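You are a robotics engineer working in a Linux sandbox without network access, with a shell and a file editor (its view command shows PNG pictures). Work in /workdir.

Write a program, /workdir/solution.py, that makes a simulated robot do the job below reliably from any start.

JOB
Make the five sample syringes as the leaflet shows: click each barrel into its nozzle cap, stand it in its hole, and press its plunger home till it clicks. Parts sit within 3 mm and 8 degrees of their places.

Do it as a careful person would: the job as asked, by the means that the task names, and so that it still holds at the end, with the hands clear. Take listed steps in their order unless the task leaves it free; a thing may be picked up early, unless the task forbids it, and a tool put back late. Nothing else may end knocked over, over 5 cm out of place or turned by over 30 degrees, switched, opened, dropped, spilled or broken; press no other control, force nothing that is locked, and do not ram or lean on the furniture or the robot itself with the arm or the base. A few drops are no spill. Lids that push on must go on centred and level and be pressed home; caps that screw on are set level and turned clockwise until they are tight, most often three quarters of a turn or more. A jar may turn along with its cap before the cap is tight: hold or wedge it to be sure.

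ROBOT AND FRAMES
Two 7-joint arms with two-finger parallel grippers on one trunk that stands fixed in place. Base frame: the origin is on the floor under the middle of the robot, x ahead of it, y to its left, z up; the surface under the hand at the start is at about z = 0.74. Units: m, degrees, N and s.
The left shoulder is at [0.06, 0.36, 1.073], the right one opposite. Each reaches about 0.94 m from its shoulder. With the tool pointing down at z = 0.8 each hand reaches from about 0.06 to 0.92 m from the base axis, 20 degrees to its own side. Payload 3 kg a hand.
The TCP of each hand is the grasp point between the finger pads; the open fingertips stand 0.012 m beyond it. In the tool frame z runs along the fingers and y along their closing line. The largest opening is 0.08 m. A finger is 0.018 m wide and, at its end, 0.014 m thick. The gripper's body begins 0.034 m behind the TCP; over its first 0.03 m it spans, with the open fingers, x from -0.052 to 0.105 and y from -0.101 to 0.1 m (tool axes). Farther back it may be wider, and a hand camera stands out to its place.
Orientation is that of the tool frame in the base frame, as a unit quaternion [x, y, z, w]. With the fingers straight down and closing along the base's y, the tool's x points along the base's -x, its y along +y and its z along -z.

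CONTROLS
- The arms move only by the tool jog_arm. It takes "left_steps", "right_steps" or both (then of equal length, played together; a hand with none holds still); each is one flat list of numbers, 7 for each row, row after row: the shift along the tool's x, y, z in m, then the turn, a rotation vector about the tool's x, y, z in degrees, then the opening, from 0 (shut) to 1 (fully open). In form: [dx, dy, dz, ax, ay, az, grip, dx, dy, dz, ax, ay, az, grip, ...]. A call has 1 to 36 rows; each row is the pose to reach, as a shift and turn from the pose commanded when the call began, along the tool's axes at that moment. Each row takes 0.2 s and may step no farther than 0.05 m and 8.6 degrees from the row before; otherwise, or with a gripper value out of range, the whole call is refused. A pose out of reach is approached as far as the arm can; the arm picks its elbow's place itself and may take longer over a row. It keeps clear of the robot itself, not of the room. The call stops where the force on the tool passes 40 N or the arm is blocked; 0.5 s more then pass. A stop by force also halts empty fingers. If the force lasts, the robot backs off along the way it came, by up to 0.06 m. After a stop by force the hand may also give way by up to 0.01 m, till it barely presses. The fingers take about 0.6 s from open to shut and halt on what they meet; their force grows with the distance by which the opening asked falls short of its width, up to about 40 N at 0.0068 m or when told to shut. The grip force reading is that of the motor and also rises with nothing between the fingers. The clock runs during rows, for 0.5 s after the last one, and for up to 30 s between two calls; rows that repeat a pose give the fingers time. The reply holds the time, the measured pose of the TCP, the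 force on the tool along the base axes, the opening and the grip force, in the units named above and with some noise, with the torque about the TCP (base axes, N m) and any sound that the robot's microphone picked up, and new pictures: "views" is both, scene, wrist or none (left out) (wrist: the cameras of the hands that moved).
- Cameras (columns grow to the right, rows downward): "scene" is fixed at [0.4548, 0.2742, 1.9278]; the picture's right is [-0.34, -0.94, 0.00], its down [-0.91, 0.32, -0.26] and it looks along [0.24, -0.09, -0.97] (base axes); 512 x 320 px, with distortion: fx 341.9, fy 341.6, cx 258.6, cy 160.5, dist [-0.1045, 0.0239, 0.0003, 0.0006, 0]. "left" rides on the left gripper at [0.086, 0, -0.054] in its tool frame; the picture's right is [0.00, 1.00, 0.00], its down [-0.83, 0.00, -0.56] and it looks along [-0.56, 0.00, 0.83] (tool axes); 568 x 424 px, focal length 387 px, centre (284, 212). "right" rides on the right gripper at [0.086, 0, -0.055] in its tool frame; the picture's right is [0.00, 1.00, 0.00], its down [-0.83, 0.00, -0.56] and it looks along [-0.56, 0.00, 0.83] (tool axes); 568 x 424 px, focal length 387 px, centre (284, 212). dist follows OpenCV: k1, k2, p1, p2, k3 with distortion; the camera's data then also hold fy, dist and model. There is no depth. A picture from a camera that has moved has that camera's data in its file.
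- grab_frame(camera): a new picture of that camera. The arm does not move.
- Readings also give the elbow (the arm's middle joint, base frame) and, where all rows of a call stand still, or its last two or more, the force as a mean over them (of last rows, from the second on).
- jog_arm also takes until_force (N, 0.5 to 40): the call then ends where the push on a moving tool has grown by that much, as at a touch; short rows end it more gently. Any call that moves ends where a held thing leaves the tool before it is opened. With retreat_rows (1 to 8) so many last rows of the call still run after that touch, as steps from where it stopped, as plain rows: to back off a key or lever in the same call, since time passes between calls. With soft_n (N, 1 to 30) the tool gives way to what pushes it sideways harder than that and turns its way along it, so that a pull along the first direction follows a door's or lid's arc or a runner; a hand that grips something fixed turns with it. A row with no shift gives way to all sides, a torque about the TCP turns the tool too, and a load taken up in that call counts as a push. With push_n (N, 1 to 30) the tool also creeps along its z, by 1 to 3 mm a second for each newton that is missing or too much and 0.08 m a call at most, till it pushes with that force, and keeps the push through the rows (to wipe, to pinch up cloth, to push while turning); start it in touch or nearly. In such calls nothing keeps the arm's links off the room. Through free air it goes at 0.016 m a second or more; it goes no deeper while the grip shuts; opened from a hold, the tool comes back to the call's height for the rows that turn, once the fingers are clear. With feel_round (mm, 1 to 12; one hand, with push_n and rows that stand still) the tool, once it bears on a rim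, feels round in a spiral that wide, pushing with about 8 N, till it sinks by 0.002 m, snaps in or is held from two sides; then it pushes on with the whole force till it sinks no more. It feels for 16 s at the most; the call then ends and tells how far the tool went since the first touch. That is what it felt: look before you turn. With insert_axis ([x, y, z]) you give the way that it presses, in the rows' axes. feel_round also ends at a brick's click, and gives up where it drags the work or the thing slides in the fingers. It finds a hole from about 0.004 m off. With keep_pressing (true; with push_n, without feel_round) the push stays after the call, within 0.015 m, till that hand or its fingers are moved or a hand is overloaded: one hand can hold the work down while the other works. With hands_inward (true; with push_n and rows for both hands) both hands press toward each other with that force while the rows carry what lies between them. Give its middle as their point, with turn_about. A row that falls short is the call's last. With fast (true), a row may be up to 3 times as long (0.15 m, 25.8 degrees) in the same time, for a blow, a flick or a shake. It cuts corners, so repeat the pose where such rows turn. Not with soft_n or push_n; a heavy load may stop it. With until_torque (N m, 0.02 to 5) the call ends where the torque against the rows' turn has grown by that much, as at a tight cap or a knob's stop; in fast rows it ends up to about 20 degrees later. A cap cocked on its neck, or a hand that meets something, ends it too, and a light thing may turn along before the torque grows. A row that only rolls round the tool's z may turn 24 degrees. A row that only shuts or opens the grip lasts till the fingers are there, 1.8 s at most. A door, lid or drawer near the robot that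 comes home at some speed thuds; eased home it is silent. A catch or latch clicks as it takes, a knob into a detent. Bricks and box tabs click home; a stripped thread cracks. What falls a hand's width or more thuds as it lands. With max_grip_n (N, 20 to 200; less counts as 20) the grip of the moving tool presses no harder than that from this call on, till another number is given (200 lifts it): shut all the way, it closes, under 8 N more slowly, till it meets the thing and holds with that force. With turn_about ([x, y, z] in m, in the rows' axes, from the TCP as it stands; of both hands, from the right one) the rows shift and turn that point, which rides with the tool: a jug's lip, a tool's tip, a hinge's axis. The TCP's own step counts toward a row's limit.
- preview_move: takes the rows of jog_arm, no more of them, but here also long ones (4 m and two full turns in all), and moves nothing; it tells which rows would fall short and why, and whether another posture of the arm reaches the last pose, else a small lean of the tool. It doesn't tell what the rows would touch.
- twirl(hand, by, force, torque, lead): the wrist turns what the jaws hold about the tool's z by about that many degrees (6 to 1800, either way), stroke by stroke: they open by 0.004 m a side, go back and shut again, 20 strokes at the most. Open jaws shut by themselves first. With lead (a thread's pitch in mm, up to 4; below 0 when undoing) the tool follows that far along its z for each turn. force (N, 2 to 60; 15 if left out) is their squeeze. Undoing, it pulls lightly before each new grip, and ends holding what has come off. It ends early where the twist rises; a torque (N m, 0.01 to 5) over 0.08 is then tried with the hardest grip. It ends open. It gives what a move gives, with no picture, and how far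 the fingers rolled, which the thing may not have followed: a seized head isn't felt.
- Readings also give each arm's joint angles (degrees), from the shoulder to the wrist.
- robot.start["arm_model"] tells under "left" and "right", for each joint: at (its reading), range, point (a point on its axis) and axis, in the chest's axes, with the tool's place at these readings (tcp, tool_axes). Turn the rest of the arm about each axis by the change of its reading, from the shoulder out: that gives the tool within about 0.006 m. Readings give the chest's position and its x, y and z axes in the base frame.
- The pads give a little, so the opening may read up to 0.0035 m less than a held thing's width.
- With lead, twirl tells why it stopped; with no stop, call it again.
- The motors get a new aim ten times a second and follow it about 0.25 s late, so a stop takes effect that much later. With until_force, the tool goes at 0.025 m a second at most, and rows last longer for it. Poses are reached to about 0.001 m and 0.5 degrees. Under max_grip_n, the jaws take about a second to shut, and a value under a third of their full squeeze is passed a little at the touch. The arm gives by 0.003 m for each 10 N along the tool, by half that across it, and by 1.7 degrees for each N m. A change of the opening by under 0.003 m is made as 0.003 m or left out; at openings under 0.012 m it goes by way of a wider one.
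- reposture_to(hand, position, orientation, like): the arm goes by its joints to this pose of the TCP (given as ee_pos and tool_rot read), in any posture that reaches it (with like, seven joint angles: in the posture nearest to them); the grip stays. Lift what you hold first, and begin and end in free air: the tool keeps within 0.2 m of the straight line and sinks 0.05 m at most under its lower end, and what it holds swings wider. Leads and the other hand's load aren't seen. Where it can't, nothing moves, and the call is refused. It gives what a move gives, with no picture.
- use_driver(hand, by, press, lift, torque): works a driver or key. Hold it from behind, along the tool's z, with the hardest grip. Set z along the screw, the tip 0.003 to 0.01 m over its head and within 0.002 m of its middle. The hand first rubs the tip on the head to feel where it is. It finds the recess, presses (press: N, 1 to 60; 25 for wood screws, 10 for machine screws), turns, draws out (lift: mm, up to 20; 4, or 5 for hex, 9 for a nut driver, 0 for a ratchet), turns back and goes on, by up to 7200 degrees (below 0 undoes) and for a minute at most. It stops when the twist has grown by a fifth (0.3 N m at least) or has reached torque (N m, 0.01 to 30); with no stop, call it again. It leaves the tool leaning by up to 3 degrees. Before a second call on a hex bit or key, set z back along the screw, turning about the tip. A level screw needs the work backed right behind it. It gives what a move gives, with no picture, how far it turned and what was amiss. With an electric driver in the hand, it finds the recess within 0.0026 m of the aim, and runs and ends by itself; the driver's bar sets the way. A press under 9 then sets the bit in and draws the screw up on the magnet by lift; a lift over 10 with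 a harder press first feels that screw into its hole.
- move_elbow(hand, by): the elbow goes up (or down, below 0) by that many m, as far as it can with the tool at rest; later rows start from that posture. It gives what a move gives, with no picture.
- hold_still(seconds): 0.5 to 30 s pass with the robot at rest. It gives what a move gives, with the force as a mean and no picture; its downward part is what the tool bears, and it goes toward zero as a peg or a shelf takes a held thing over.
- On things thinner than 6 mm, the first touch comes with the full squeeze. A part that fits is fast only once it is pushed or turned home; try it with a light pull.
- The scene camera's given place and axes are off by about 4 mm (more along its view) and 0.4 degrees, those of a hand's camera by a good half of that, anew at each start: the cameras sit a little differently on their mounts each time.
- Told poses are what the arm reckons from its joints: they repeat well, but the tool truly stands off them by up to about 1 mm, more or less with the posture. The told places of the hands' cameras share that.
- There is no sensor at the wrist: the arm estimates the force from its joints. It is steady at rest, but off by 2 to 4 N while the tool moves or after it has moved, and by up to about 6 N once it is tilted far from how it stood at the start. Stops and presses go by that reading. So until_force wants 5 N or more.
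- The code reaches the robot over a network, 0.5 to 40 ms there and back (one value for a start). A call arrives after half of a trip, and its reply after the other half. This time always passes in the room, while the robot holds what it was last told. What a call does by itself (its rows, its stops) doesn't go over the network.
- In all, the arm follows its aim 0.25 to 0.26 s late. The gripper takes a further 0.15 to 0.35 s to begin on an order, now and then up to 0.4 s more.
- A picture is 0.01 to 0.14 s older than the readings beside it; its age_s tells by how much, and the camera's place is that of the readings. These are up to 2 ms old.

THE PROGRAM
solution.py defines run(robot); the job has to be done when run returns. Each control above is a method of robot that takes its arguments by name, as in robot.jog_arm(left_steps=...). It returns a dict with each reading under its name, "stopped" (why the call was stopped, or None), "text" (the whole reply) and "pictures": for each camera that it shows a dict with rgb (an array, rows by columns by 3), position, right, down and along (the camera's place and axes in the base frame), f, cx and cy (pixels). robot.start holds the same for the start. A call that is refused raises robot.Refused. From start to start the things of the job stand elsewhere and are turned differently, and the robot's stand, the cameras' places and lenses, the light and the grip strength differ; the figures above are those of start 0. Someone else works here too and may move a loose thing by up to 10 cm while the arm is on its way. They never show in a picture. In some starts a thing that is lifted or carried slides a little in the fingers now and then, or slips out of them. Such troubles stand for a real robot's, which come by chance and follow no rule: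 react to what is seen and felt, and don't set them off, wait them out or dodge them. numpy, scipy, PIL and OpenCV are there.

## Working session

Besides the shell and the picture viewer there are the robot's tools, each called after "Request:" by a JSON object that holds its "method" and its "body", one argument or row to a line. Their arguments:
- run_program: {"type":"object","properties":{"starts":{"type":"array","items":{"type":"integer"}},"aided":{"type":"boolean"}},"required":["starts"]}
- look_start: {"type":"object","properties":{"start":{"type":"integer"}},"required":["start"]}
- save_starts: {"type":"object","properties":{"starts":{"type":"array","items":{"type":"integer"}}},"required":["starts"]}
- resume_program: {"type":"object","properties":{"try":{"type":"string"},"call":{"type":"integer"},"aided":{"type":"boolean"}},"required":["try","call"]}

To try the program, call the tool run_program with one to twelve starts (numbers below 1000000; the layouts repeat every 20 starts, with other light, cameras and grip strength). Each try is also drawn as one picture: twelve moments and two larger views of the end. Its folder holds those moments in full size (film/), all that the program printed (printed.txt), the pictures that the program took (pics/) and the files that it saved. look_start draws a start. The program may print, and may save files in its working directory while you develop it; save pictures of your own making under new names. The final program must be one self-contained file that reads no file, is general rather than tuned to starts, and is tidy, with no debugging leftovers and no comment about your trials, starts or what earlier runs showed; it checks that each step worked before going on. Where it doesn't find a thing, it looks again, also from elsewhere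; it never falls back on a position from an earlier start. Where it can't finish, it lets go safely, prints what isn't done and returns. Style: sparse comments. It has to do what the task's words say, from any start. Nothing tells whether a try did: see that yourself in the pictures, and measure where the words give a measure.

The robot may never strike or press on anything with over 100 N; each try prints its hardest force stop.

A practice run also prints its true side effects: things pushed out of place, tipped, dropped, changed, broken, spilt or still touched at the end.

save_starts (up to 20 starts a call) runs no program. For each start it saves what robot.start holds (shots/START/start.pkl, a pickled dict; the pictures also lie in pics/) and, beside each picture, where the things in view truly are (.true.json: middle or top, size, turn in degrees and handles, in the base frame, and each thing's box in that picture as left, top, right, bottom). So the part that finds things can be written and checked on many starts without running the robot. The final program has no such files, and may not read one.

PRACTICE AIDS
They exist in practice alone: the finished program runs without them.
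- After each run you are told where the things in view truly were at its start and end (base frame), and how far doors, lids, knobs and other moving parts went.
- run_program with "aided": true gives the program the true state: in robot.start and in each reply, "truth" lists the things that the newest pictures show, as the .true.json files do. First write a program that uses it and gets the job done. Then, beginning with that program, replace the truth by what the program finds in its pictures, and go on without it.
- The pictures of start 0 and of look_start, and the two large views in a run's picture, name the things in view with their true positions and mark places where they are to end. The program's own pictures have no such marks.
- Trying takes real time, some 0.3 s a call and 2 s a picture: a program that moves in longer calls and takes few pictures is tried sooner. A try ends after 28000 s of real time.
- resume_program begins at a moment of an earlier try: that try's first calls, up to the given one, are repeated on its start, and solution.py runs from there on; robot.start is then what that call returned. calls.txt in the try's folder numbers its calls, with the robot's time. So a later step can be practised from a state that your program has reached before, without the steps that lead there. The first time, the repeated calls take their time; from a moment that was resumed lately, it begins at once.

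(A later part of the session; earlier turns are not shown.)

```bash
cd /workdir && cat src/d_plan.py
```

```text
MOVE_COST = 3.0
BLOCKED_COST = 7.0


class Grip:
    """A way to hold a part: its pose in the tool frame and the width between the pads."""

    def __init__(self, T, width, cost=0.0):
        self.T, self.width, self.cost = T, width, cost
        self.pinch = width < 6 * MM


class Stance:
    """A tool pose with a grip, reached straight down from `hover`, where the arm's joints read `joints`."""

    def __init__(self, hand, grip, T, opening, lift, cost, blocked):
        self.hand, self.grip, self.T, self.opening, self.cost, self.blocked = hand, grip, T, opening, cost, blocked
        self.hover, self.joints = shifted(T, lift * UP), None


def cost_of(*stances):
    return sum(s.cost if s else np.inf for s in stances)


def cross_grip(part, angle, station=None, depth=None, cost=0.0):
    """Holds the part across its axis, whose foot end points `angle` from the fingers toward the camera.

    The axis passes `depth` beyond the TCP at `station`; by default as deep and as near the top as the table
    under a lying part and its flange or disc allow.
    """
    sine, cosine = np.sin(np.radians(angle)), np.cos(np.radians(angle))
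    if depth is None:
        rise = resting_rise(part)
        height = part.below(rise) + rise * (part.top - 0.022 if station is None else station)
        slant = np.radians(abs(angle)) + np.arcsin(rise)
        depth = max(3.5 * MM, 12 * MM - (height - 2 * MM - 9 * MM * abs(np.cos(slant))) / np.sin(slant))
    if station is None and part.kind == "cap":
        station = (12 * MM - depth) * cosine + 9 * MM * abs(sine) + 3 * MM
    elif station is None:
        station = part.top - 5 * MM - (depth + 7 * MM) * cosine - 9 * MM * abs(sine)
    down = np.array([sine, 0, cosine])
    radius = {"barrel": BODY_R, "cap": CAP_R, "plunger": 0.9 * PISTON_R}[part.kind][part.size]
    return Grip(pose(depth * UP + station * down, frame(-down)), 2 * radius, cost)


def working_grips(part):
    """The grips from which a barrel or plunger can be fitted."""
    if part.kind == "plunger" and part.T[2, 2] > 0.9:
        return [cross_grip(part, a, depth=3.5 * MM, cost=c) for a, c in ((0, .2), (20, 0), (35, 0), (50, .3), (65, .9), (-25, .9))]
    return [cross_grip(part, a, cost=c) for a, c in ((37, .2), (45, 0), (55, .2), (65, .7), (77, 1.5))]


def carrying_grips(part):
    """The grips for moving a part on the table."""
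    ends = [np.array([0, side, 0.0]) for side in (1, -1)]
    if part.kind == "cap":
        grips = [cross_grip(part, a, s, d, c + abs(a) / 150) for a in (0, 25, -25, 45, -45)
                 for s, d, c in ((0.019, 0.005, 0), (0.022, 0.008, 0.7))] if part.T[2, 2] > 0.9 else []
        slanted = [cross_grip(part, a, cost=1) for a in (45, 55, 65, -55)]
        grips += slanted + [Grip(g.T @ END_FOR_END, g.width, 2) for g in slanted]
        grips += [cross_grip(part, a, CAP_L / 2, cost=0.3) for a in (90, -90)]
        return grips + [Grip(pose(8 * MM * UP - end * part.middle[2], frame(end)), CAP_L, 0.5) for end in ends]
    grips = working_grips(part)
    if part.kind == "plunger" and part.T[2, 2] > 0.9:
        return grips
    grips += [cross_grip(part, a, s * part.top, cost=abs(s - 0.55) + abs(abs(a) - 90) / 150)
              for a in (90, -90, 120, 60) for s in (0.33, 0.55, 0.75)]
    if part.kind == "barrel":
        grips += [Grip(pose((12.4 * MM + BODY_R[part.size]) * UP - end * (part.top - 1.4 * MM), frame(end)), 3.2 * MM, 1.3) for end in ends]
    return grips


class Planner:
    """Chooses grips and poses among the things of the scene."""

    def __init__(self, scene, chains):
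        self.scene, self.chains = scene, chains
        self.failures = []

    def postures(self, hand, poses, relief, near=None):
        """The best posture for each pose, and its cost (infinite where there is none)."""
        chain = self.chains[hand]
        joints, costs = np.zeros((len(poses), 7)), np.full(len(poses), np.inf)
        within = np.flatnonzero(np.linalg.norm(poses[:, :3, 3] - 0.207 * poses[:, :3, 2] - chain.points[0], axis=1) < 0.81)
        if len(within):
            q, good = chain.postures(poses[within])
            flat = q.reshape(-1, 7)
            cost = chain.strain(flat) + (0 if near is None else np.linalg.norm(flat - near, axis=1) / 200)
            cost = np.where(good.ravel() & relief.clears_arm(*chain.balls(flat)), cost, np.inf).reshape(-1, 3)
            joints[within], costs[within] = q[np.arange(len(q)), cost.argmin(1)], cost.min(1)
        return joints, costs

    def rolls(self, hand, part, place, grip, slack, lenient):
        """The stances that hold the part at a place and keep the hand clear of things, rolled about its axis."""
        axis = place[:3, 2]
        steep = abs(axis[2]) > 0.5
        opening = 2 * max(r for _, _, r, _ in part.rods) + 7 * MM if steep else grip.width + (10 if grip.pinch else 7) * MM
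        held = pose(grip.T[:3, 3], frame(grip.T[:3, 2], np.array([1e-3, 0, 1])))
        poses = np.array([pose(place[:3, 3], frame(axis, np.array([1e-3, 0, -1])) @ about(UP, a)) for a in range(0, 360, 15)])
        poses = poses @ np.linalg.inv(held)
        outward = unit(place[:2, 3] - self.chains[hand].points[0, :2])
        poses = poses[(abs(poses[:, 2, 1]) < 0.27) & (poses[:, 2, 2] < -0.15) & (poses[:, :2, 2] @ outward > -0.6)]
        if not len(poses):
            return []
        relief = self.scene.relief(part)
        points = apply_all(poses, hand_skin(round(opening / MM)))
        rises = relief.rises(points)
        lifts = np.maximum(rises[:, -1], max(relief.rises(apply(place, part.skin(0.01)))[-1], 0.04)) + 2 * MM
        blocked = (rises[:, 0] > slack) & lenient
        if blocked.any():
            rises[blocked] = self.scene.relief(*self.scene.loose, part).rises(points[blocked])
        early = np.clip(rises[:, 3], 0, slack)
        costs = (MARGIN_COST[(rises <= early[:, None]).sum(1)] + BLOCKED_COST * blocked + 2 * abs(poses[:, 2, 1])
                 + 0.3 * (1 + poses[:, 2, 2]) + 20 * early)
        return [Stance(hand, grip, shifted(T, e * UP), opening, lift - e, cost, b)
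                for T, e, lift, cost, b in zip(poses, early, lifts, costs, blocked) if cost < np.inf]

    def best(self, hand, groups, relief):
        """The cheapest reachable stance of each group, or None."""
        chain, stances = self.chains[hand], [s for group in groups for s in group]
        if stances:
            low, costs = self.postures(hand, np.array([s.T for s in stances]), relief)
            high, keep = low.copy(), np.flatnonzero(costs < np.inf)
            if len(keep):
                high[keep], good = chain.solve([stances[k].hover for k in keep], low[keep], rounds=14)
                change = abs(high[keep] - low[keep]).max(1)
                costs[keep] = np.where(good & (change < 50), np.maximum(costs[keep], chain.strain(high[keep])) + change / 80, np.inf)
            for stance, joints, cost in zip(stances, high, costs):
                stance.joints = joints
                stance.cost += cost + 2.5 * sum(alike(stance.T, T) for T in self.failures)
        return [min((s for s in group if s.cost < np.inf), key=cost_of, default=None) for group in groups]

    def stances(self, hand, part, pairs, slack=0.0, lenient=False):
        """The best stance for each (place, grip). It may end `slack` higher; `lenient` admits loose parts in the way."""
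        groups = [self.rolls(hand, part, place, grip, slack, lenient) for place, grip in pairs]
        return self.best(hand, groups, self.scene.relief(part))

    def picks(self, part, lenient=True):
        grips = carrying_grips(part)
        found = [s for hand in HANDS for s in self.stances(hand, part, [(part.T, g) for g in grips], lenient=lenient) if s]
        return sorted(found, key=lambda s: s.cost + s.grip.cost)

    def free_places(self, part, upright, hands, shun=()):
        """(pose, cost) for open spots on the table within reach of the hands, away from the points to shun."""
        low, high = self.scene.rack.T[:2, 3] + TABLE_SPAN
        spots = np.array([[x, y, TABLE_Z + 0.01] for x in spaced(low[0] + 0.03, 0.88, 0.015) for y in spaced(low[1] + 0.06, high[1] - 0.06, 0.015)])
        others = self.scene.others(part)
        room = np.min([o.distance(spots) for o in others], 0)
        reach = np.max([np.linalg.norm(spots[:, :2] - self.chains[h].points[0, :2], axis=1) for h in hands], 0)
        costs = 2 * np.exp(-room / 0.03) + 3 * np.exp((low[0] - spots[:, 0]) / 0.03) + 12 * np.maximum(reach - 0.7, 0)
        costs += sum(4 * np.exp(-(np.linalg.norm(spots[:, :2] - p[:2], axis=1) / 0.2) ** 2) for p in shun)
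        costs += 0.7 * np.linalg.norm(spots - self.scene.whereabouts(part), axis=1)
        costs[room < 0.022] = np.inf
        places, skin = [], part.skin(0.008)
        for _ in range(12):
            k = costs.argmin()
            for T in [pose([*spots[k, :2], TABLE_Z])] if upright else [lying(part, spots[k], a) for a in range(0, 360, 30)]:
                points = apply(T, skin)
                if min(o.distance(points).min() for o in others) > 0.008 and points[:, 0].min() > low[0] + 0.015 and costs[k] < np.inf:
                    places.append((T, costs[k]))
            costs[np.linalg.norm(spots - spots[k], axis=1) < 0.05] = np.inf
        return places

    def relocation(self, part, picks, upright, user=None, later=None, shun=()):
        """The cheapest (cost, pick, place) that moves the part to a free spot; `later` prices the places."""
        best = (np.inf, None, None)
        for hand in HANDS:
            own = [s for s in picks if s.hand == hand and (not upright or s.grip.T[2, 2] < -0.2)][:8]
            places = self.free_places(part, upright, {hand, user or hand}, shun) if own else []
            if later and places:
                places = [(T, cost + more) for (T, cost), more in zip(places, later([T for T, _ in places])) if more < np.inf]
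            pairs = list(itertools.product(sorted(places, key=lambda p: p[1])[:5 if upright else 24], own))
            for ((T, cost), pick), put in zip(pairs, self.stances(hand, part, [(T, s.grip) for (T, _), s in pairs])):
                total = MOVE_COST + cost + pick.grip.cost + cost_of(pick, put)
                if total < best[0]:
                    best = (total, pick, T)
        return best

    def click_stances(self, hand, barrel, cap, pairs, lenient=False):
        places = [pose(T[:3, 3] + CAPPED * UP) for T, _ in pairs]
        others, skin = self.scene.others(barrel, cap), barrel.skin(0.005)
        roomy = [T[2, 2] > 0.99 and min(o.distance(apply(P, skin)).min() for o in others) > 3 * MM for (T, _), P in zip(pairs, places)]
        found = iter(self.stances(hand, barrel, [(P, g) for P, (_, g), ok in zip(places, pairs, roomy) if ok], lenient=lenient))
        return [next(found) if ok else None for ok in roomy]

    def next_move(self, part):
        """The first move toward fitting a part: (cost, thing, pick, place), with no place if it can be fitted now."""
        cap = self.scene.cap_for(part)
        goal, slack = self.scene.goal(part)
        grips, options = working_grips(part), []
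        for hand in HANDS:
            ends = self.stances(hand, part, [(goal, g) for g in grips], slack, True)
            usable = [g for g, end in zip(grips, ends) if end]
            picks = self.stances(hand, part, [(part.T, g) for g in usable], lenient=True)
            clicks = self.click_stances(hand, part, cap, [(cap.T, g) for g in usable], True) if cap else picks
            for end, pick, click in zip(filter(None, ends), picks, clicks):
                needs = [(cap, click), (part, pick)] if cap else [(part, pick)]
                options.append((end.cost + end.grip.cost + sum(min(cost_of(s), MOVE_COST + 1) for _, s in needs), end, needs))
        best, picks = (np.inf, None, None, None), functools.cache(self.picks)
        for bound, end, needs in sorted(options, key=lambda o: o[0]):
            if bound > best[0] - 0.5:
                break
            total, moves, stances = end.cost + end.grip.cost, [], [(part, end)]
            for thing, direct in needs:
                cost, pick, place = cost_of(direct), direct, None
                if cost > MOVE_COST + 1:
                    cost, pick, place = min((cost, pick, place), self.preparation(thing, picks(thing), part, end), key=lambda m: m[0])
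                total += cost
                stances.append((part if place is None else thing, pick))
                if place is not None:
                    moves.append((thing, pick, place))
            if total < best[0]:
                blocked = [(t, s) for t, s in stances if s.blocked]
                free = [m for m in moves if not m[1].blocked]
                move = free[0] if free else self.clearing(*blocked[0], [s.T[:3, 3] for _, s in stances]) if blocked else (part, needs[-1][1], None)
                if move:
                    best = (total, *move)
        return best

    def preparation(self, thing, picks, part, end):
        """A relocation after which the hand and grip of `end` can take the part, or click it into the cap."""
        def later(places):
            pairs = [(T, end.grip) for T in places]
            found = self.stances(end.hand, part, pairs) if thing is part else self.click_stances(end.hand, part, thing, pairs)
            return [cost_of(s) for s in found]

        upright = thing.kind == "cap" or (thing.kind == "plunger" and thing.T[2, 2] > 0.9)
        cost, pick, place = self.relocation(thing, picks, upright, end.hand, later)
        if cost > 3 * MOVE_COST:
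            stays_up = thing.kind != "barrel" and thing.T[2, 2] > 0.9
            detour = self.relocation(thing, picks, stays_up, end.hand, shun=[thing.place] * (thing.kind != "cap"))
            if detour[0] + 2 * MOVE_COST < cost:
                return detour[0] + 2 * MOVE_COST, detour[1], detour[2]
        return cost, pick, place

    def clearing(self, held, stance, shun):
        """A move that takes a loose part out of the way of a stance, or None."""
        hand = make_hand(stance.opening).at(stance.T)

        def gap(thing):
            skin = apply(thing.T, thing.skin(0.005))
            return min(hand.distance(skin - drop * UP).min() for drop in spaced(0, 0.12, 0.01))

        for thing in sorted((t for t in self.scene.loose if t is not held and gap(t) < 6 * MM), key=gap):
            upright = thing.kind != "barrel" and thing.T[2, 2] > 0.9
            _, pick, place = self.relocation(thing, self.picks(thing, False), upright, shun=shun + [self.scene.rack.place])
            if pick:
                return thing, pick, place
        return None

    def press_stance(self, plunger):
        """A stance that sets the shut fingertips on the middle of a plunger's disc when it is home."""
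        top = apply(self.scene.goal(plunger)[0], PLUNGER_L[plunger.size] * UP)
        relief, poses = self.scene.relief(plunger), []
        for tilt, azimuth in itertools.product((0, 20, 35, 50, 65, -20, -40), range(0, 360, 15)):
            R = about(UP, azimuth) @ about([0, 1, 0], -tilt) @ DOWN
            poses.append(pose(top - R @ [9 * MM * np.sign(tilt), 0, 12 * MM], R))
        rises = relief.rises(apply_all(np.array(poses), hand_skin(0)))
        costs = MARGIN_COST[(rises <= 0).sum(1)]
        found = [self.best(hand, [[Stance(hand, None, T, 0, max(r[-1], 0.03) + 4 * MM, cost + 1 + T[2, 2], False)
                                   for T, r, cost in zip(poses, rises, costs) if cost < np.inf]], relief)[0] for hand in HANDS]
        return [s for s in found if s]


def alike(A, B):
    return np.linalg.norm(A[:3, 3] - B[:3, 3]) < 0.015 and abs(A[:3, :3] - B[:3, :3]).max() < 0.12


class Scene:
    """What is known of the things on the table; a thing that has not been found has no pose."""

    def __init__(self, tools):
        self.tools = tools
        self.rack = make_rack()
        self.barrels, self.caps, self.plungers = ([make(i) for i in range(5)] for make in (make_barrel, make_cap, make_plunger))
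        self.things = [self.rack, *make_holders(), make_leaflet(), *self.plungers, *self.barrels, *self.caps]
        self.unexplored = [Thing("unexplored", boxes=[box((480, -900, 0), (1100, 900, 170)), box((930, -900, 0), (1100, 900, 270))]).at(pose(TABLE_Z * UP))]
        self.pressed = set()
        self.reliefs = {}

    def others(self, *left_out):
        return [t for t in self.things if t.T is not None and not t.hand and t not in left_out]

    def held(self, hand):
        return next((t for t in self.things if t.hand == hand), None)

    def whereabouts(self, thing):
        return apply(thing.world(self.tools), thing.middle)

    @property
    def loose(self):
        return [t for t in self.others() if t.rods and not self.fitted(t)]

    def cap_for(self, part):
        return self.caps[part.size] if part.kind == "barrel" and self.caps[part.size] in self.things else None

    def goal(self, part):
        """Where a barrel or plunger belongs, and how far above that it may be let go."""
        seat = apply(self.rack.T, [0, (2 - part.size) * PITCH, SEATED])
        return (pose(seat), 5 * MM) if part.kind == "barrel" else (pose(seat + PRESSED * UP), 40 * MM)

    def fitted(self, part):
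        """Tells if a capped barrel stands in its hole, or a plunger in its barrel."""
        if part.kind == "cap" or part.T is None or part.hand or self.cap_for(part):
            return False
        off = part.T[:3, 3] - self.goal(part)[0][:3, 3]
        height = 3 * MM if part.kind == "barrel" else BARREL_L[part.size] - PRESSED - 8 * MM
        return np.hypot(*off[:2]) < 4 * MM and -4 * MM < off[2] < height and part.T[2, 2] > 0.995

    def relief(self, *left_out):
        things = self.others(*left_out) + self.unexplored
        key = b"".join(t.T.tobytes() for t in things)
        sides = (-0.62, 0.62) if self.rack.T is None else self.rack.T[1, 3] + TABLE_SPAN[:, 1] + [-0.13, 0.2]
        self.reliefs[key] = self.reliefs.pop(key, None) or Relief(things, sides)
        if len(self.reliefs) > 4:
            del self.reliefs[next(iter(self.reliefs))]
        return self.reliefs[key]
```

```bash
cd /workdir && cat dev.py tfind.py tplan.py xb.py | cut -c1-260
```

```text
import glob,pickle,time
for _f in sorted(glob.glob('/workdir/src/*.py')): exec(compile(open(_f).read(),_f,'exec'))
np.set_printoptions(precision=4,suppress=True,linewidth=170)
def cams(s):
    st=pickle.load(open(f'/workdir/shots/{s}/start.pkl','rb')); return {h:Camera(h,st['pictures'][h]) for h in HANDS}
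def loadview(f,cameras):
    d=pickle.load(open(f,'rb')); l=d['last']
    tools={h:pose(l[h+'_ee_pos'],Rotation.from_quat(l[h+'_tool_rot']).as_matrix()) for h in HANDS}
    hand=min(HANDS,key=lambda h:np.linalg.norm(apply(tools[h],[.086,0,-.054])-d['pic']['position']))
    v=View(cameras[hand],d['pic'],tools,{h:l[h+'_width'] for h in HANDS}); v.truth=d.get('truth'); v.name=f.split('/')[-1]
    return v
SURVEYS={int(d.split('start')[1]):d for d in glob.glob('/workdir/runs/00[78]_*')}
def survey(s):
    c=cams(s); return [loadview(f'{SURVEYS[s]}/s{n:02d}.pkl',c) for n in range(16)]
NAMES=['five','ten','twenty','thirty','sixty']
def true_things(L):
    out={}
    for t in L:
        c=np.array(t['centre']); n=t['name']; tl=np.radians(t['tilt']); d=heading(t['yaw']+90)*np.sin(tl)+UP*np.cos(tl)
        if n=='plunger': th=make_plunger(np.argmin(abs(PLUNGER_L-t['size'][2])))
        elif n=='nozzle cap': th=make_cap([12,13,14,16,17].index(round(t['size'][0]*1e3)))
        elif 'millil' in n: th=make_barrel(NAMES.index(n.split()[0]))
        elif 'holder' not in n: continue
        else:
            th=[h for h in make_holders() if h.kind==n][0]; th.T=pose([*c[:2],.74],about(UP,t['yaw']+90)); out[n]=th
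            if 'cap' in n: r=make_rack(); r.T=pose([c[0]+.13,c[1],.74]); out['rack']=r
            continue
        th.T=pose(c-d*t['size'][2]/2,frame(d)); out[str(th)]=th
    return out
def draw(view,things,others=(),S=2,reach=2,crop=None):
    im=cv2.resize(view.rgb[:,:,::-1].astype(np.uint8),None,fx=S,fy=S,interpolation=cv2.INTER_CUBIC)
    for t in things:
        m=match_edges(view,t,others,reach)
        if not m: continue
        P=view.project(apply(t.world(view.tools),m['own']))
        for a,b in zip(P,m['uv']):
            cv2.circle(im,tuple(((b+.5)*S).astype(int)),1,(0,255,0) if np.linalg.norm(a-b)<1 else (255,0,255),-1)
            cv2.circle(im,tuple(((a+.5)*S).astype(int)),0,(0,0,255),-1)
    return im
def grid(ims,cols,out):
    H=max(i.shape[0] for i in ims);W=max(i.shape[1] for i in ims)
    ims=[cv2.copyMakeBorder(i,0,H-i.shape[0],0,W-i.shape[1],0) for i in ims]
    while len(ims)%cols: ims.append(ims[0]*0)
    cv2.imwrite('/workdir/view/'+out,np.vstack([np.hstack(ims[i:i+cols]) for i in range(0,len(ims),cols)]))
def all_things(): return [make_rack()]+make_holders()+[make_leaflet()]+[mk(i) for mk in(make_plunger,make_barrel,make_cap) for i in range(5)]
def found(s):
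    F=pickle.load(open(f'/workdir/view/found{s}.pkl','rb')); return [t.at(F[str(t)]) for t in all_things() if str(t) in F]
PAL=np.array([(60,60,255),(255,120,50),(60,220,255),(80,220,80),(30,130,255),(255,255,255),(0,0,0),(60,60,60),(0,0,0),(110,70,40)],np.uint8)
def crops(V,p,R=40,S=3):
    o=[]
    for v in V:
        uv=v.project(p)
        if v.shows(uv,-20): o.append(cv2.resize(np.vstack([cv2.getRectSubPix(a,(2*R,2*R),tuple(uv.round()+.5)) for a in(v.rgb[...,::-1].astype(np.uint8),PAL[v.surfaces])]),None,fx=S,fy=S,interpolation=0))
    return o
from dev import *
import sys
np.set_printoptions(precision=2)
for s in map(int,sys.argv[1:]):
    t0=time.time(); V=survey(s)[:15 if s in(11,13,18) else 16]; TR=true_things([t for v in V for t in v.truth]); K=[]; o=[]
    for t in [make_rack()]+make_holders()+[make_leaflet()]:
        t.T=find_fixture(t,V,K); o.append(str(np.array(find_fixture.q[:2])))
        if t.T is not None: K.append(t)
    t1=time.time()
    fit({t:[.003,.003,0,0,0,.02] for t in K[:4]},V,K,(5,3,2),mounts=[.002]*3+[.005]*3,drift=.0003)
    for v in V: v.offset*=0
    met=fit({t:[.003,.003,0,0,0,.02] for t in K[:4]},V,K,(6,3,2),mounts=[.002]*3+[.005]*3,drift=.0003)
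    t2=time.time(); Q={}
    for mk in(make_plunger,make_barrel,make_cap):
        for i in range(5):
            t=mk(i); t.T=find_part(t,V,K); Q[str(t)]=np.array(find_part.q)
            if t.T is not None: K.append(t)
            else: o.append(f'\n   MISSING {t} {Q[str(t)]}')
    for t in K:
        if str(t) in TR:
            r=TR[str(t)]; e=np.linalg.norm(t.place-r.place)*1e3; a=np.degrees(np.arccos(min(1,t.T[:3,2 if t.rods else 0]@r.T[:3,2 if t.rods else 0])))
            if e>2 or a>4 or Q.get(str(t),[1])[0]<.42: o.append(f'\n   {t} e {e:.1f} a {a:.0f} {Q.get(str(t))}')
    print(s,'t %.0f %.0f %.0f'%(t1-t0,t2-t1,time.time()-t2),*o,flush=True)
    pickle.dump({str(t):t.T for t in K},open(f'view/found{s}.pkl','wb'))
from dev import *
import sys
np.set_printoptions(precision=2)
def scene_of(s):
    sc=Scene({}); F=pickle.load(open(f'view/found{s}.pkl','rb')); TR=true_things([t for n in range(16) for t in pickle.load(open(f'{SURVEYS[s]}/s{n:02d}.pkl','rb'))['truth']])
    for t in sc.things: t.T=F.get(str(t)) if str(t) in F else TR[str(t)].T
    sc.unexplored=[]; return sc
def gname(s): return '%s%s%.0f'%(s.hand[0].upper(),'p' if abs(s.grip.T[1,2])>.5 else '',np.degrees(np.arctan2(-s.grip.T[0,2],-s.grip.T[2,2])))
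if __name__=='__main__':
  for s in map(int,sys.argv[1:]):
    st=pickle.load(open(f'shots/{s}/start.pkl','rb')); C={h:Chain(st['arm_model'][h],pose(st['chest position'])) for h in HANDS}
    sc=scene_of(s); P=Planner(sc,C); t0=time.time(); o=[]
    for parts in(sc.barrels,sc.plungers):
        for n in range(25):
            todo=[p for p in parts if not sc.fitted(p)]
            if not todo: break
            best=(np.inf,)
            for p in todo:
                m=P.next_move(p)
                if m[0]<best[0]: best=m
                if best[0]<9: break
            if best[0]==np.inf: o.append(f'STUCK {[str(p) for p in todo]}'); break
            c,t,pick,place=best
            o.append(f'{t.kind[0]}{t.size}:{gname(pick)}({c:.0f})'+('' if place is None else '>%.2f,%.2f'%tuple(place[:2,3])))
            if place is None:
                if sc.cap_for(t): sc.things.remove(sc.cap_for(t))
                t.T=sc.goal(t)[0]
                if t.kind=='plunger': o[-1]+='P'+','.join('%s%.1f'%(x.hand[0],x.cost) for x in P.press_stance(t))
            else: t.T=place
    print(s,'%.0fs'%(time.time()-t0),*o,flush=True)
import pickle,time
np.set_printoptions(precision=4,suppress=True,linewidth=170)
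MODEL={'left': {'at': [2.31, -1.01, 0.61, 126.13, 0.04, 54.85, 2.97], 'range': [[-164.0, 164.0], [-99.0, 99.0], [-164.0, 164.0], [6.0, 174.0], [-164.0, 164.0], [-33.0, 179.0], [-209.0, 119.0]], 'point': [[0.06, 0.36, 0.0], [0.06, 0.36, 0.0], [0.0544, 0.3602, 0
class X:
    def __init__(s,robot):
        s.r=robot;s.last=robot.start;s.grip={h:min(1,s.last[h+'_width']/.08) for h in HANDS}
        s.cam={h:Camera(h,{'rgb':np.full((424,568,3),100)}) for h in HANDS}
        s.cam['left'].mount=CAMERA@pose(np.array([.82,1.89,-.5])*MM,turn(np.radians([.048,.092,.494])));s.cam['right'].mount=CAMERA@pose(np.array([.5,-.1,-.52])*MM,turn(np.radians([-.161,.07,.1])))
        s.chain={h:Chain(robot.start.get('arm_model',MODEL)[h],pose(robot.start['chest position'])) for h in HANDS}
        s.n=0
    def T(s,h): return pose(s.last[h+'_ee_pos'],Rotation.from_quat(s.last[h+'_tool_rot']).as_matrix())
    def log(s,h,tag):
        l=s.last
        ex={k:v for k,v in l.items() if not k.startswith(('left','right','chest','stopped in','stops')) and k not in('pictures','truth','text','clock') and v is not None}
        print(tag,h[0],l['clock'],l[h+'_ee_pos'],'F',l[h+'_ft_force'],'w',l[h+'_width'],l[h+'_grip_force'],str(ex)[:70])
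    def go(s,h,T):
        q,g=s.chain[h].postures(T);q=q[0][g[0]]
        q=q[np.argmin(abs(q-s.last[h+'_joint angles']).sum(1))]
        try: s.last=s.r.reposture_to(hand=h,position=T[:3,3].tolist(),orientation=Rotation.from_matrix(T[:3,:3]).as_quat().tolist(),like=q.tolist())
        except s.r.Refused as e: print('REFUSED',e); return s.jog(h,T)
        s.log(h,'go %s %s'%(q.round().astype(int),((s.T(h)-T)[:3,3]*1e3).round(1)))
    def jog(s,h,T=None,d=None,w=None,step=.03,hold=0,tag='jog',**kw):
        T0=s.T(h); T=T0 if T is None else T
        if d is not None: T=shifted(T,d)
        if w is not None: s.grip[h]=w/.08
        D=np.linalg.inv(T0)@T; d=D[:3,3]; a=Rotation.from_matrix(D[:3,:3]).as_rotvec(degrees=True)
        n=int(max(1,np.ceil(np.linalg.norm(d)/step),np.ceil(np.linalg.norm(a)/8)))
        rows=[[*(d*i/n),*(a*i/n),s.grip[h]] for i in range(1,n+1)]; rows+=[rows[-1]]*hold
        s.last=s.r.jog_arm(**{h+'_steps':[float(x) for r in rows for x in r]},**kw); s.log(h,tag)
    def pic(s,h,name):
        s.last=s.r.hold_still(seconds=0.5)
        r=s.r.grab_frame(camera=h); c=r['pictures'][h]
        pickle.dump({'pic':c,'last':{k:v for k,v in s.last.items() if k!='pictures'},'truth':r.get('truth')},open(name+'.pkl','wb'))
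        s.truth=r.get('truth')
        return View(s.cam[h],c,{k:s.T(k) for k in HANDS},{k:s.last[k+'_width'] for k in HANDS})
    def tell(s,*sz):
        for t in s.truth:
            if t['size'][0] in sz: print('   TRUE',t['name'],t['centre'],t['tilt'],t['foot_top_z'],t['size'])
FREE=[.003]*3+[.05]*3
def show(t,met,tools=None):
    print('  FIT',t,t.T[:3,3],t.T[:3,2],(met[t][0]/np.maximum(met[t][1],1)).round(2),met[t][1])
```

```bash
cd /workdir && cat e5.py; cat runs/009_start0/printed.txt | cut -c1-220; ls runs/009_start0
```

```text
FREE=[.003]*3+[.05]*3
def show(t,met,tools=None):
    print('  FIT',t,t.T[:3,3],t.T[:3,2],(met[t][0]/np.maximum(met[t][1],1)).round(2),met[t][1])
def goal(part,tip,az):
    ax=part.T[:3,2]; A=frame(ax,np.array([0,1.,0])); R=frame(UP,heading(az+90))@A.T
    return pose(tip-R@part.T[:3,3],R)
def pinch(x,b,name,flip=1):
    i=b.size; c=apply(b.T,UP*(BARREL_L[i]-.002))
    x.go('left',aimed(c,.27,180,80)); v=x.pic('left',name+'a'); met=fit({b:[.002,.002,.0003,.005,.005,.02]},[v]); show(b,met)
    c=apply(b.T,UP*(BARREL_L[i]-.002)); n=b.T[:3,2]; up=unit(UP-n*n[2]); R=frame(-up,flip*np.cross(n,up))
    G=pose(c+up*(BODY_R[i]+.013),R); print(R[:,0])
    x.go('left',shifted(G,UP*.12)); x.jog('left',shifted(G,UP*.01),w=.014,hold=2); x.jog('left',d=-UP*.014,step=.001,until_force=5,tag='touch'); print('exp',G[2,3]-.001)
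    x.jog('left',d=UP*.0005);x.jog('left',w=0,hold=1); x.jog('left',d=UP*.08,step=.01); x.pic('left',name+'b'); x.tell(round(2*FLANGE_R[i],3))
    x.jog('left',d=-UP*.079,step=.01); x.jog('left',w=.014,hold=1); x.jog('left',d=UP*.15)
def run(robot):
    x=X(robot); i=3
    rack=make_rack(); rack.T=pose([.7802,.1001,.74])
    b=make_barrel(i); b.T=pose(apply(rack.T,[0,(2-i)*PITCH,.018]))
    p=make_plunger(i); h=make_plunger(i); n=np.array([np.sin(.7),0,np.cos(.7)]); h.T=pose(UP*.0035+n*(PLUNGER_L[i]-.022),frame(-n)); h.hand='right'
    G=goal(h,np.array([.7929,-.3632,.74]),10)
    x.go('right',shifted(G,UP*.1)); x.jog('right',G,w=.042,hold=2); x.jog('right',w=0,hold=1)
    x.jog('right',d=UP*.19); v=x.pic('right','p16');x.tell(.032); met=fit({h:FREE},[v],reaches=(12,6,3,2)); show(h,met)
    top=apply(b.T,UP*BARREL_L[i])
    x.go('right',goal(h,top+UP*.05,40)); x.jog('right',goal(h,top+UP*.015,40),hold=2)
    x.go('left',aimed(top+UP*.03,.25,-55,25)); v1=x.pic('left','p17'); v0=x.pic('right','p18')
    for vs in([v0],[v0,v1]):
        met=fit({h:FREE,b:[.001,.001,.0005,.02,.02,0]},vs,[h,b,rack],drift=.0003); show(h,met); show(b,met)
    top=apply(b.T,UP*BARREL_L[i])
    x.jog('right',goal(h,top+UP*.003,40),hold=2); x.jog('right',goal(h,top+UP*.003,40),hold=2)
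    for k,d in enumerate([3,2,2,3,5,10,15,15,15]):
        x.jog('right',d=-UP*d*MM,hold=2,step=.004,tag='push')
        if x.last['right_ft_force'][2]>25: break
    x.pic('left','p19'); x.tell(.032,.035)
    x.jog('right',w=.04,hold=2); x.jog('right',d=UP*.05); x.pic('left','p20'); x.tell(.032,.035)
    x.jog('right',w=0,hold=1); R=x.T('right')[:3,:3]; zt=[t for t in x.truth if t['size'][0]==.032][0]['foot_top_z'][1]
    x.jog('right',pose(np.array([*top[:2],zt+.006])-R@[.009,0,.012],R))
    x.jog('right',d=-UP*.05,step=.002,until_force=6,tag='touch');x.pic('left','p21'); x.tell(.032,.035)
    for k in range(10):
        x.jog('right',d=-UP*.0015,hold=2,tag='push')
        if x.last['right_ft_force'][2]>28: break
    x.jog('right',d=UP*.05); x.pic('left','p22'); x.tell(.032,.035,.016)
    x.go('right',pose([.45,-.35,1.1],DOWN))
    for i,c,a,f in((4,[.672,.616,.757],-24,1),(1,[.653,.678,.751],144,-1)):
        t=make_barrel(i);d=unit(heading(a)+UP*.005/(BARREL_L[i]-.014));t.T=pose(np.array(c)-d*BARREL_L[i]/2,frame(d)); pinch(x,t,'q%d'%i,f)
go [ -7  32  12 109  36   0 -46] [-0.2 -0.2 -0.3] r 88.5 [0.7905, -0.3638, 0.9394] F [-0.2, 1.0, 1.4] w 0.0801 0.0 {}
jog r 90.2 [0.7909, -0.3634, 0.8401] F [-0.9, -0.4, 2.5] w 0.042 0.0 {}
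jog r 92.0 [0.7908, -0.3634, 0.8402] F [-0.9, -0.4, 2.5] w 0.0199 40.0 {}
jog r 93.9 [0.7905, -0.3632, 1.0302] F [-0.7, -0.1, 1.2] w 0.0199 40.1 {}
   TRUE plunger [0.792, -0.363, 0.989] 0 [0.93, 1.049] [0.032, 0.032, 0.119]
  FIT 30 ml plunger [0.0629 0.0007 0.0781] [-0.6489 -0.0131 -0.7607] [0.86] [56.]
go [ 33  38  -3  85  24  18 -30] [ 0.6 -1.3  0.1] r 97.2 [0.7782, 0.0434, 1.0263] F [-2.2, 1.1, 1.4] w 0.0199 40.0 {}
jog r 99.3 [0.7767, 0.0464, 0.9914] F [-1.3, -0.2, 2.2] w 0.0199 40.1 {}
go [  9  18   8 112  34  30 -66] [-0.5 -0.7 -0.2] l 101.6 [0.7079, 0.1479, 1.0084] F [-2.6, -0.2, -0.4] w 0.0417 0.1 {}
  FIT 30 ml plunger [0.0628 0.0004 0.0773] [-0.644   0.0028 -0.765 ] [0.82] [57.]
  FIT 30 ml barrel [0.7801 0.046  0.7582] [0.0045 0.0085 1.    ] [1.] [10.]
  FIT 30 ml plunger [0.0628 0.0004 0.0784] [-0.6447  0.022  -0.7641] [0.84 0.66] [56. 73.]
  FIT 30 ml barrel [0.78   0.0459 0.7584] [-0.0033  0.0079  1.    ] [0.7  0.96] [ 10. 107.]
jog r 104.8 [0.7796, 0.0438, 0.9801] F [0.4, 0.0, 1.2] w 0.0199 40.4 {}
jog r 105.9 [0.7788, 0.0425, 0.9793] F [0.5, 0.8, 0.4] w 0.0199 40.5 {}
push r 107.0 [0.7789, 0.0424, 0.9763] F [-0.2, 0.1, 1.2] w 0.0199 40.1 {}
push r 108.1 [0.779, 0.0425, 0.9749] F [-0.5, -0.1, 1.3] w 0.0199 39.8 {}
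push r 109.2 [0.7791, 0.0423, 0.9727] F [-1.2, -0.8, 2.1] w 0.0199 40.4 {}
push r 110.3 [0.7789, 0.0426, 0.9699] F [-0.5, -0.9, 1.9] w 0.0199 40.5 {}
push r 111.6 [0.7791, 0.0424, 0.9646] F [-0.3, 0.0, 2.3] w 0.0199 40.1 {}
push r 113.1 [0.7788, 0.0426, 0.9551] F [-0.1, 1.3, 4.5] w 0.0199 39.5 {}
push r 114.8 [0.7788, 0.0424, 0.9398] F [-1.1, 1.5, 3.2] w 0.0199 40.4 {}
push r 116.5 [0.7788, 0.0425, 0.9245] F [-1.9, 0.6, 2.0] w 0.0199 40.1 {}
push r 118.2 [0.7787, 0.042, 0.9098] F [-0.6, -1.0, 2.7] w 0.0199 39.4 {}
   TRUE thirty millilitre barrel [0.78, 0.045, 0.817] 1 [0.758, 0.876] [0.035, 0.035, 0.118]
   TRUE plunger [0.78, 0.044, 0.869] 1 [0.809, 0.929] [0.032, 0.032, 0.119]
jog r 120.6 [0.7786, 0.0421, 0.9098] F [-0.4, -0.8, 2.8] w 0.04 0.0 {}
jog r 121.5 [0.7793, 0.0428, 0.9589] F [-0.6, 0.3, 1.6] w 0.04 0.1 {}
   TRUE thirty millilitre barrel [0.78, 0.046, 0.817] 0 [0.758, 0.876] [0.035, 0.035, 0.118]
   TRUE plunger [0.779, 0.046, 0.834] 0 [0.774, 0.893] [0.032, 0.032, 0.119]
jog r 123.8 [0.7796, 0.043, 0.9596] F [-1.0, 0.2, 1.6] w 0.0 30.7 {}
jog r 124.7 [0.7785, 0.0453, 0.9144] F [-0.4, -0.1, 2.4] w 0.0 31.0 {}
touch r 126.5 [0.7787, 0.0453, 0.9083] F [-1.7, 0.9, 2.8] w 0.0 30.4 {'stopped': "stopped in row 7 (right hand): the force on the tool chan
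   TRUE thirty millilitre barrel [0.78, 0.046, 0.817] 0 [0.758, 0.876] [0.035, 0.035, 0.118]
   TRUE plunger [0.78, 0.046, 0.834] 0 [0.774, 0.893] [0.032, 0.032, 0.119]
push r 128.6 [0.779, 0.0451, 0.9083] F [-1.3, 0.5, 4.8] w 0.0 31.1 {}
push r 129.7 [0.7788, 0.0451, 0.9082] F [-0.8, 0.2, 5.9] w 0.0 31.1 {}
push r 130.8 [0.779, 0.0451, 0.9081] F [-0.9, 0.5, 8.4] w 0.0 31.0 {}
push r 131.9 [0.7793, 0.0449, 0.9081] F [-1.3, 0.6, 10.4] w 0.0 31.0 {}
push r 133.0 [0.7793, 0.045, 0.9081] F [-1.2, 0.7, 11.2] w 0.0 30.6 {}
push r 134.1 [0.7798, 0.0452, 0.908] F [-1.3, 0.8, 13.7] w 0.0 31.2 {}
push r 135.2 [0.7793, 0.0448, 0.9079] F [-1.2, 0.6, 14.7] w 0.0 31.1 {}
push r 136.3 [0.7797, 0.0448, 0.9063] F [-1.9, 0.1, 14.6] w 0.0 30.7 {'heard': 'snap'}
push r 137.4 [0.7799, 0.0449, 0.9062] F [-1.9, -0.1, 17.4] w 0.0 30.5 {}
push r 138.5 [0.7802, 0.0451, 0.9062] F [-1.4, -0.2, 18.7] w 0.0 31.1 {}
jog r 139.4 [0.7783, 0.0451, 0.9421] F [-0.7, 2.2, 1.3] w 0.0 31.0 {}
   TRUE nozzle cap [0.78, 0.046, 0.757] 0 [0.744, 0.77] [0.016, 0.016, 0.026]
   TRUE thirty millilitre barrel [0.78, 0.046, 0.817] 0 [0.758, 0.876] [0.035, 0.035, 0.118]
   TRUE plunger [0.78, 0.046, 0.832] 0 [0.773, 0.892] [0.032, 0.032, 0.119]
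go [  1 -29   1 143   0  66   1] [ 0.1  0.  -0.3] r 143.3 [0.4501, -0.35, 1.0997] F [0.7, -0.3, 1.2] w 0.0 30.8 {}
go [ -46   30   28  109  -10   21 -196] [ 0.2 -0.2  0.2] l 147.0 [0.7236, 0.589, 0.9409] F [-0.3, -1.1, -1.9] w 0.0417 0.0 {}
  FIT 60 ml barrel [0.611  0.6437 0.7541] [ 0.9118 -0.4084  0.0425] [1.] [165.]
[-0.4088 -0.9126 -0.    ]
go [-19  37  -1  89   3  52  45] [-0.1  0.4 -0.3] l 154.4 [0.7319, 0.5898, 0.9078] F [-1.9, 1.6, -1.8] w 0.0417 0.1 {}
jog l 156.1 [0.7324, 0.5886, 0.7981] F [0.9, -1.3, -1.3] w 0.0137 0.0 {}
touch l 159.7 [0.7325, 0.589, 0.7874] F [1.0, -0.8, 1.3] w 0.0137 0.0 {'stopped': "stopped in row 15 (left hand): the force on the tool chan
exp 0.787089872978667
jog l 160.4 [0.7325, 0.589, 0.7874] F [0.9, -0.8, 1.2] w 0.0137 0.0 {}
jog l 161.5 [0.7325, 0.589, 0.7874] F [1.2, -0.8, 0.8] w 0.0022 40.2 {}
jog l 163.6 [0.7321, 0.5882, 0.8678] F [-0.1, 0.9, -2.7] w 0.0022 40.1 {}
   TRUE sixty millilitre barrel [0.673, 0.616, 0.838] 88 [0.815, 0.86] [0.04, 0.04, 0.136]
jog l 166.7 [0.7316, 0.5888, 0.7887] F [0.4, 0.6, -0.9] w 0.0022 40.1 {}
jog l 167.8 [0.7316, 0.5888, 0.7887] F [0.4, 0.6, -0.9] w 0.0143 0.2 {}
jog l 169.3 [0.7316, 0.5885, 0.939] F [-0.4, 0.6, -1.7] w 0.0143 0.1 {}
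go [-15  21 -19 118  44  28 112] [ 0.1 -0.   0.7] l 171.6 [0.6039, 0.7073, 0.9355] F [0.6, -0.6, -2.2] w 0.0143 0.0 {}
  FIT 10 ml barrel [0.695  0.6487 0.7481] [-0.8122  0.5807  0.0559] [1.] [161.]
[-0.5817 -0.8134  0.    ]
go [-28  30  -4 102  -1  49  24] [-0.4  0.3  0.5] l 175.4 [0.6128, 0.7075, 0.8962] F [-0.4, -0.1, -1.4] w 0.0143 0.1 {}
jog l 177.1 [0.6134, 0.7077, 0.7856] F [-2.1, -0.5, -1.6] w 0.0143 0.0 {}
touch l 180.5 [0.6135, 0.7075, 0.7749] F [-1.4, -0.1, 0.1] w 0.0143 0.1 {'stopped': "stopped in row 14 (left hand): the force on the tool chan
exp 0.7747091602580266
jog l 181.2 [0.6135, 0.7075, 0.775] F [-1.3, -0.2, -0.2] w 0.0143 0.0 {}
jog l 182.3 [0.6135, 0.7075, 0.7751] F [-1.4, 0.1, -0.4] w 0.0022 40.2 {}
jog l 184.6 [0.6133, 0.7071, 0.8554] F [-3.2, 0.3, -4.1] w 0.0022 39.8 {}
   TRUE plunger [0.606, -0.224, 0.795] 0 [0.74, 0.851] [0.028, 0.028, 0.111]
jog l 187.7 [0.6139, 0.7072, 0.7772] F [-1.6, -0.6, 2.8] w 0.0022 40.2 {}
jog l 189.0 [0.6138, 0.7072, 0.7763] F [-1.0, 0.1, -0.4] w 0.014 0.1 {}
jog l 190.7 [0.6133, 0.7068, 0.9262] F [-0.4, 2.5, -2.5] w 0.014 0.1 {}
calls.txt
film
film.png
p16.pkl
p17.pkl
p18.pkl
p19.pkl
p20.pkl
p21.pkl
p22.pkl
pics
printed.txt
q1a.pkl
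q1b.pkl
q4a.pkl
q4b.pkl
solution.py
```

View /workdir/start0/pics/000_scene.png

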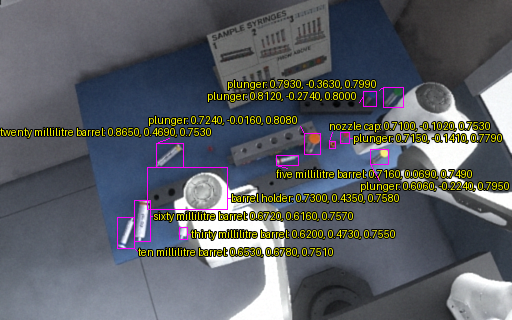

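```bash
cd /workdir && export OMP_NUM_THREADS=1; (python tplan.py 1 2 4 6 7 11 > view/p1.txt 2>&1 &) ; python tplan.py 13 14 16 18 19 0 3 > view/p2.txt 2>&1; sleep 20; cat view/p1.txt view/p2.txt
```

```text
1 21s b0:L-90(6)>0.67,0.54 b0:L45(2) b1:L-90(5)>0.68,0.38 b1:L45(1) b2:L-90(6)>0.68,0.38 b2:L37(1) b3:L37(1) b4:Lp-180(7)>0.74,0.66 b4:L45(1) p1:R35(2)Pl0.2,r0.7 p2:R35(1)Pl0.2,r0.5 p3:L20(1)Pl0.4,r0.4 p4:R20(1)Pl0.3,r0.3 STUCK ['5 ml plunger']
2 28s b0:L45(3) b1:L-90(5)>0.67,0.61 b1:L37(1) b2:Lp-180(7)>0.74,0.61 b2:L37(2) b3:Lp-180(7)>0.74,0.61 b3:L37(2) b4:L-90(5)>0.69,0.61 b4:L37(2) p0:L0(1)Pl0.2,r0.6 p1:R20(1)Pl0.2,r0.3 p2:R20(1)Pl0.2,r0.3 p3:R20(1)Pl0.3,r0.2 p4:R20(1)Pl0.3,r0.2
4 31s b0:Lp-180(8)>0.70,0.55 b0:L55(2) b1:L55(4) b2:R37(3) b4:L90(5)>0.70,0.42 b3:L45(3) b4:L45(1) p0:R35(2)Pl0.2,r0.4 p1:R20(1)Pl0.2,r0.3 p2:R20(1)Pl0.2,r0.2 p3:R20(1)Pl0.3,r0.2 p4:R20(1)Pl0.3,r0.2
6 25s b0:R45(2) b1:L65(4) b2:Lp-180(7)>0.68,0.56 b2:L37(1) b3:L-90(5)>0.71,0.56 b3:L37(2) b4:Lp-180(7)>0.78,0.56 b4:L45(1) p0:R20(1)Pl0.2,r0.4 p1:R20(1)Pl0.2,r0.3 p2:R20(1)Pl0.2,r0.2 p3:R20(1)Pl0.3,r0.2 p4:R20(1)Pl0.3,r0.2
7 21s b0:Lp-180(8)>0.75,0.51 b0:L45(2) c1:L0(8)>0.73,0.54 b1:L55(2) b2:L37(2) b3:L90(7)>0.56,0.44 b3:L37(3) b4:R55(1) p0:R20(1)Pl0.2,r0.3 p1:R20(1)Pl0.2,r0.2 p2:R20(1)Pl0.3,r0.2 p3:R20(1)Pl0.5,r0.2 p4:R20(1)Pl0.4,r0.2
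11 54s b0:L-90(7)>0.68,0.72 b0:L45(2) b1:L90(5)>0.64,0.65 b1:L37(1) b4:L90(5)>0.68,0.68 b4:L45(1) STUCK ['20 ml barrel', '30 ml barrel'] p0:R50(2)Pl0.2,r2.0 p1:R35(1)Pl0.2,r0.6 p2:L0(1)Pl0.1,r0.4 p3:R20(1)Pl0.2,r0.3 p4:R20(1)Pl0.2,r0.3
13 47s b1:Lp-180(7)>0.69,0.64 b1:L37(1) b2:L65(4) b3:L-90(6)>0.71,0.64 b3:L45(2) b4:L45(1) b0:Lp-180(9)>0.70,0.69 b0:L45(2) p0:L20(1)Pl0.2 p1:L50(2)Pl0.2,r1.2 p3:R35(1)Pl0.3,r0.6 p4:R35(1)Pl0.3,r0.4 STUCK ['20 ml plunger']
14 28s b0:Lp-180(8)>0.71,0.67 b0:L37(2) b1:Lp-180(6)>0.72,0.66 b1:L37(1) b2:L-90(6)>0.72,0.66 b2:L37(1) b3:Lp-180(7)>0.73,0.66 b3:L37(1) b4:L90(5)>0.68,0.59 b4:L45(1) p0:L35(2)Pl0.2,r2.3 p1:R35(2)Pl0.2,r0.7 p2:L20(1)Pl0.2,r0.5 p3:R35(1)Pl0.4,r0.4 p4:R20(1)Pl0.3,r0.3
16 56s b1:Lp-180(7)>0.73,0.61 b1:L37(1) b3:L-90(5)>0.68,0.61 b3:L45(1) b4:L-90(5)>0.70,0.61 b4:L45(1) STUCK ['5 ml barrel', '20 ml barrel'] p0:L20(0)Pl0.1,r0.6 p1:R20(1)Pl0.2,r0.3 p2:R20(1)Pl0.2,r0.3 p3:R20(1)Pl0.3,r0.2 p4:R20(1)Pl0.3,r0.2
18 47s b1:Lp-180(6)>0.69,0.71 b1:L37(1) b2:L90(6)>0.67,0.69 b2:L37(1) b3:L55(3) b4:L45(2) b0:L77(9)>0.66,0.71 b0:L45(2) p0:R20(5)>0.58,-0.10 p0:L0(1)Pl0.2,r1.8 p1:R35(1)Pl0.2,r0.6 p2:L20(1)Pl0.2,r0.4 p3:L20(1)Pl0.2,r0.3 p4:R20(1)Pl0.2,r0.3
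19 153s b1:L60(8)>0.72,0.53 b1:L45(2) b2:Lp-180(7)>0.68,0.28 b2:L37(2) b3:L-90(5)>0.74,0.61 b3:L45(2) b4:L-90(6)>0.76,0.59 b4:L45(2) p2:R20(28)>0.73,-0.54 c0:R25(21)>0.59,0.10 p4:L20(14)>0.69,0.64 b0:L37(7) p0:L20(1)Pl0.2,r1.0 p1:R35(1)Pl0.2,r0.5 p2:R35(1)Pl0.3,r0.4 p3:R20(1)Pl0.5,r0.3 p4:L35(1)Pl0.4,r0.3
0 26s b0:Lp-180(9)>0.67,0.28 b0:L45(2) b1:L37(4) b2:Lp-180(7)>0.72,0.66 b2:L37(1) b3:L90(6)>0.66,0.52 b3:L45(2) b4:L90(6)>0.68,0.59 b4:L37(2) p0:L35(2)Pl0.2,r2.4 p1:R35(2)Pl0.2,r0.7 p2:L20(1)Pl0.2,r0.5 p3:R35(1)Pl0.4,r0.4 p4:R20(1)Pl0.3,r0.3
3 36s b1:L37(1) b2:L90(7)>0.61,0.60 b2:L37(1) b3:L-90(5)>0.72,0.66 b3:L37(2) b4:L-90(5)>0.67,0.66 b4:L45(1) STUCK ['5 ml barrel'] p0:R35(2)Pl0.1,r0.9 p1:R35(1)Pl0.2,r0.4 p2:L20(1)Pl0.2,r0.3 p3:R20(1)Pl0.2,r0.3 p4:R20(1)Pl0.2,r0.2
```

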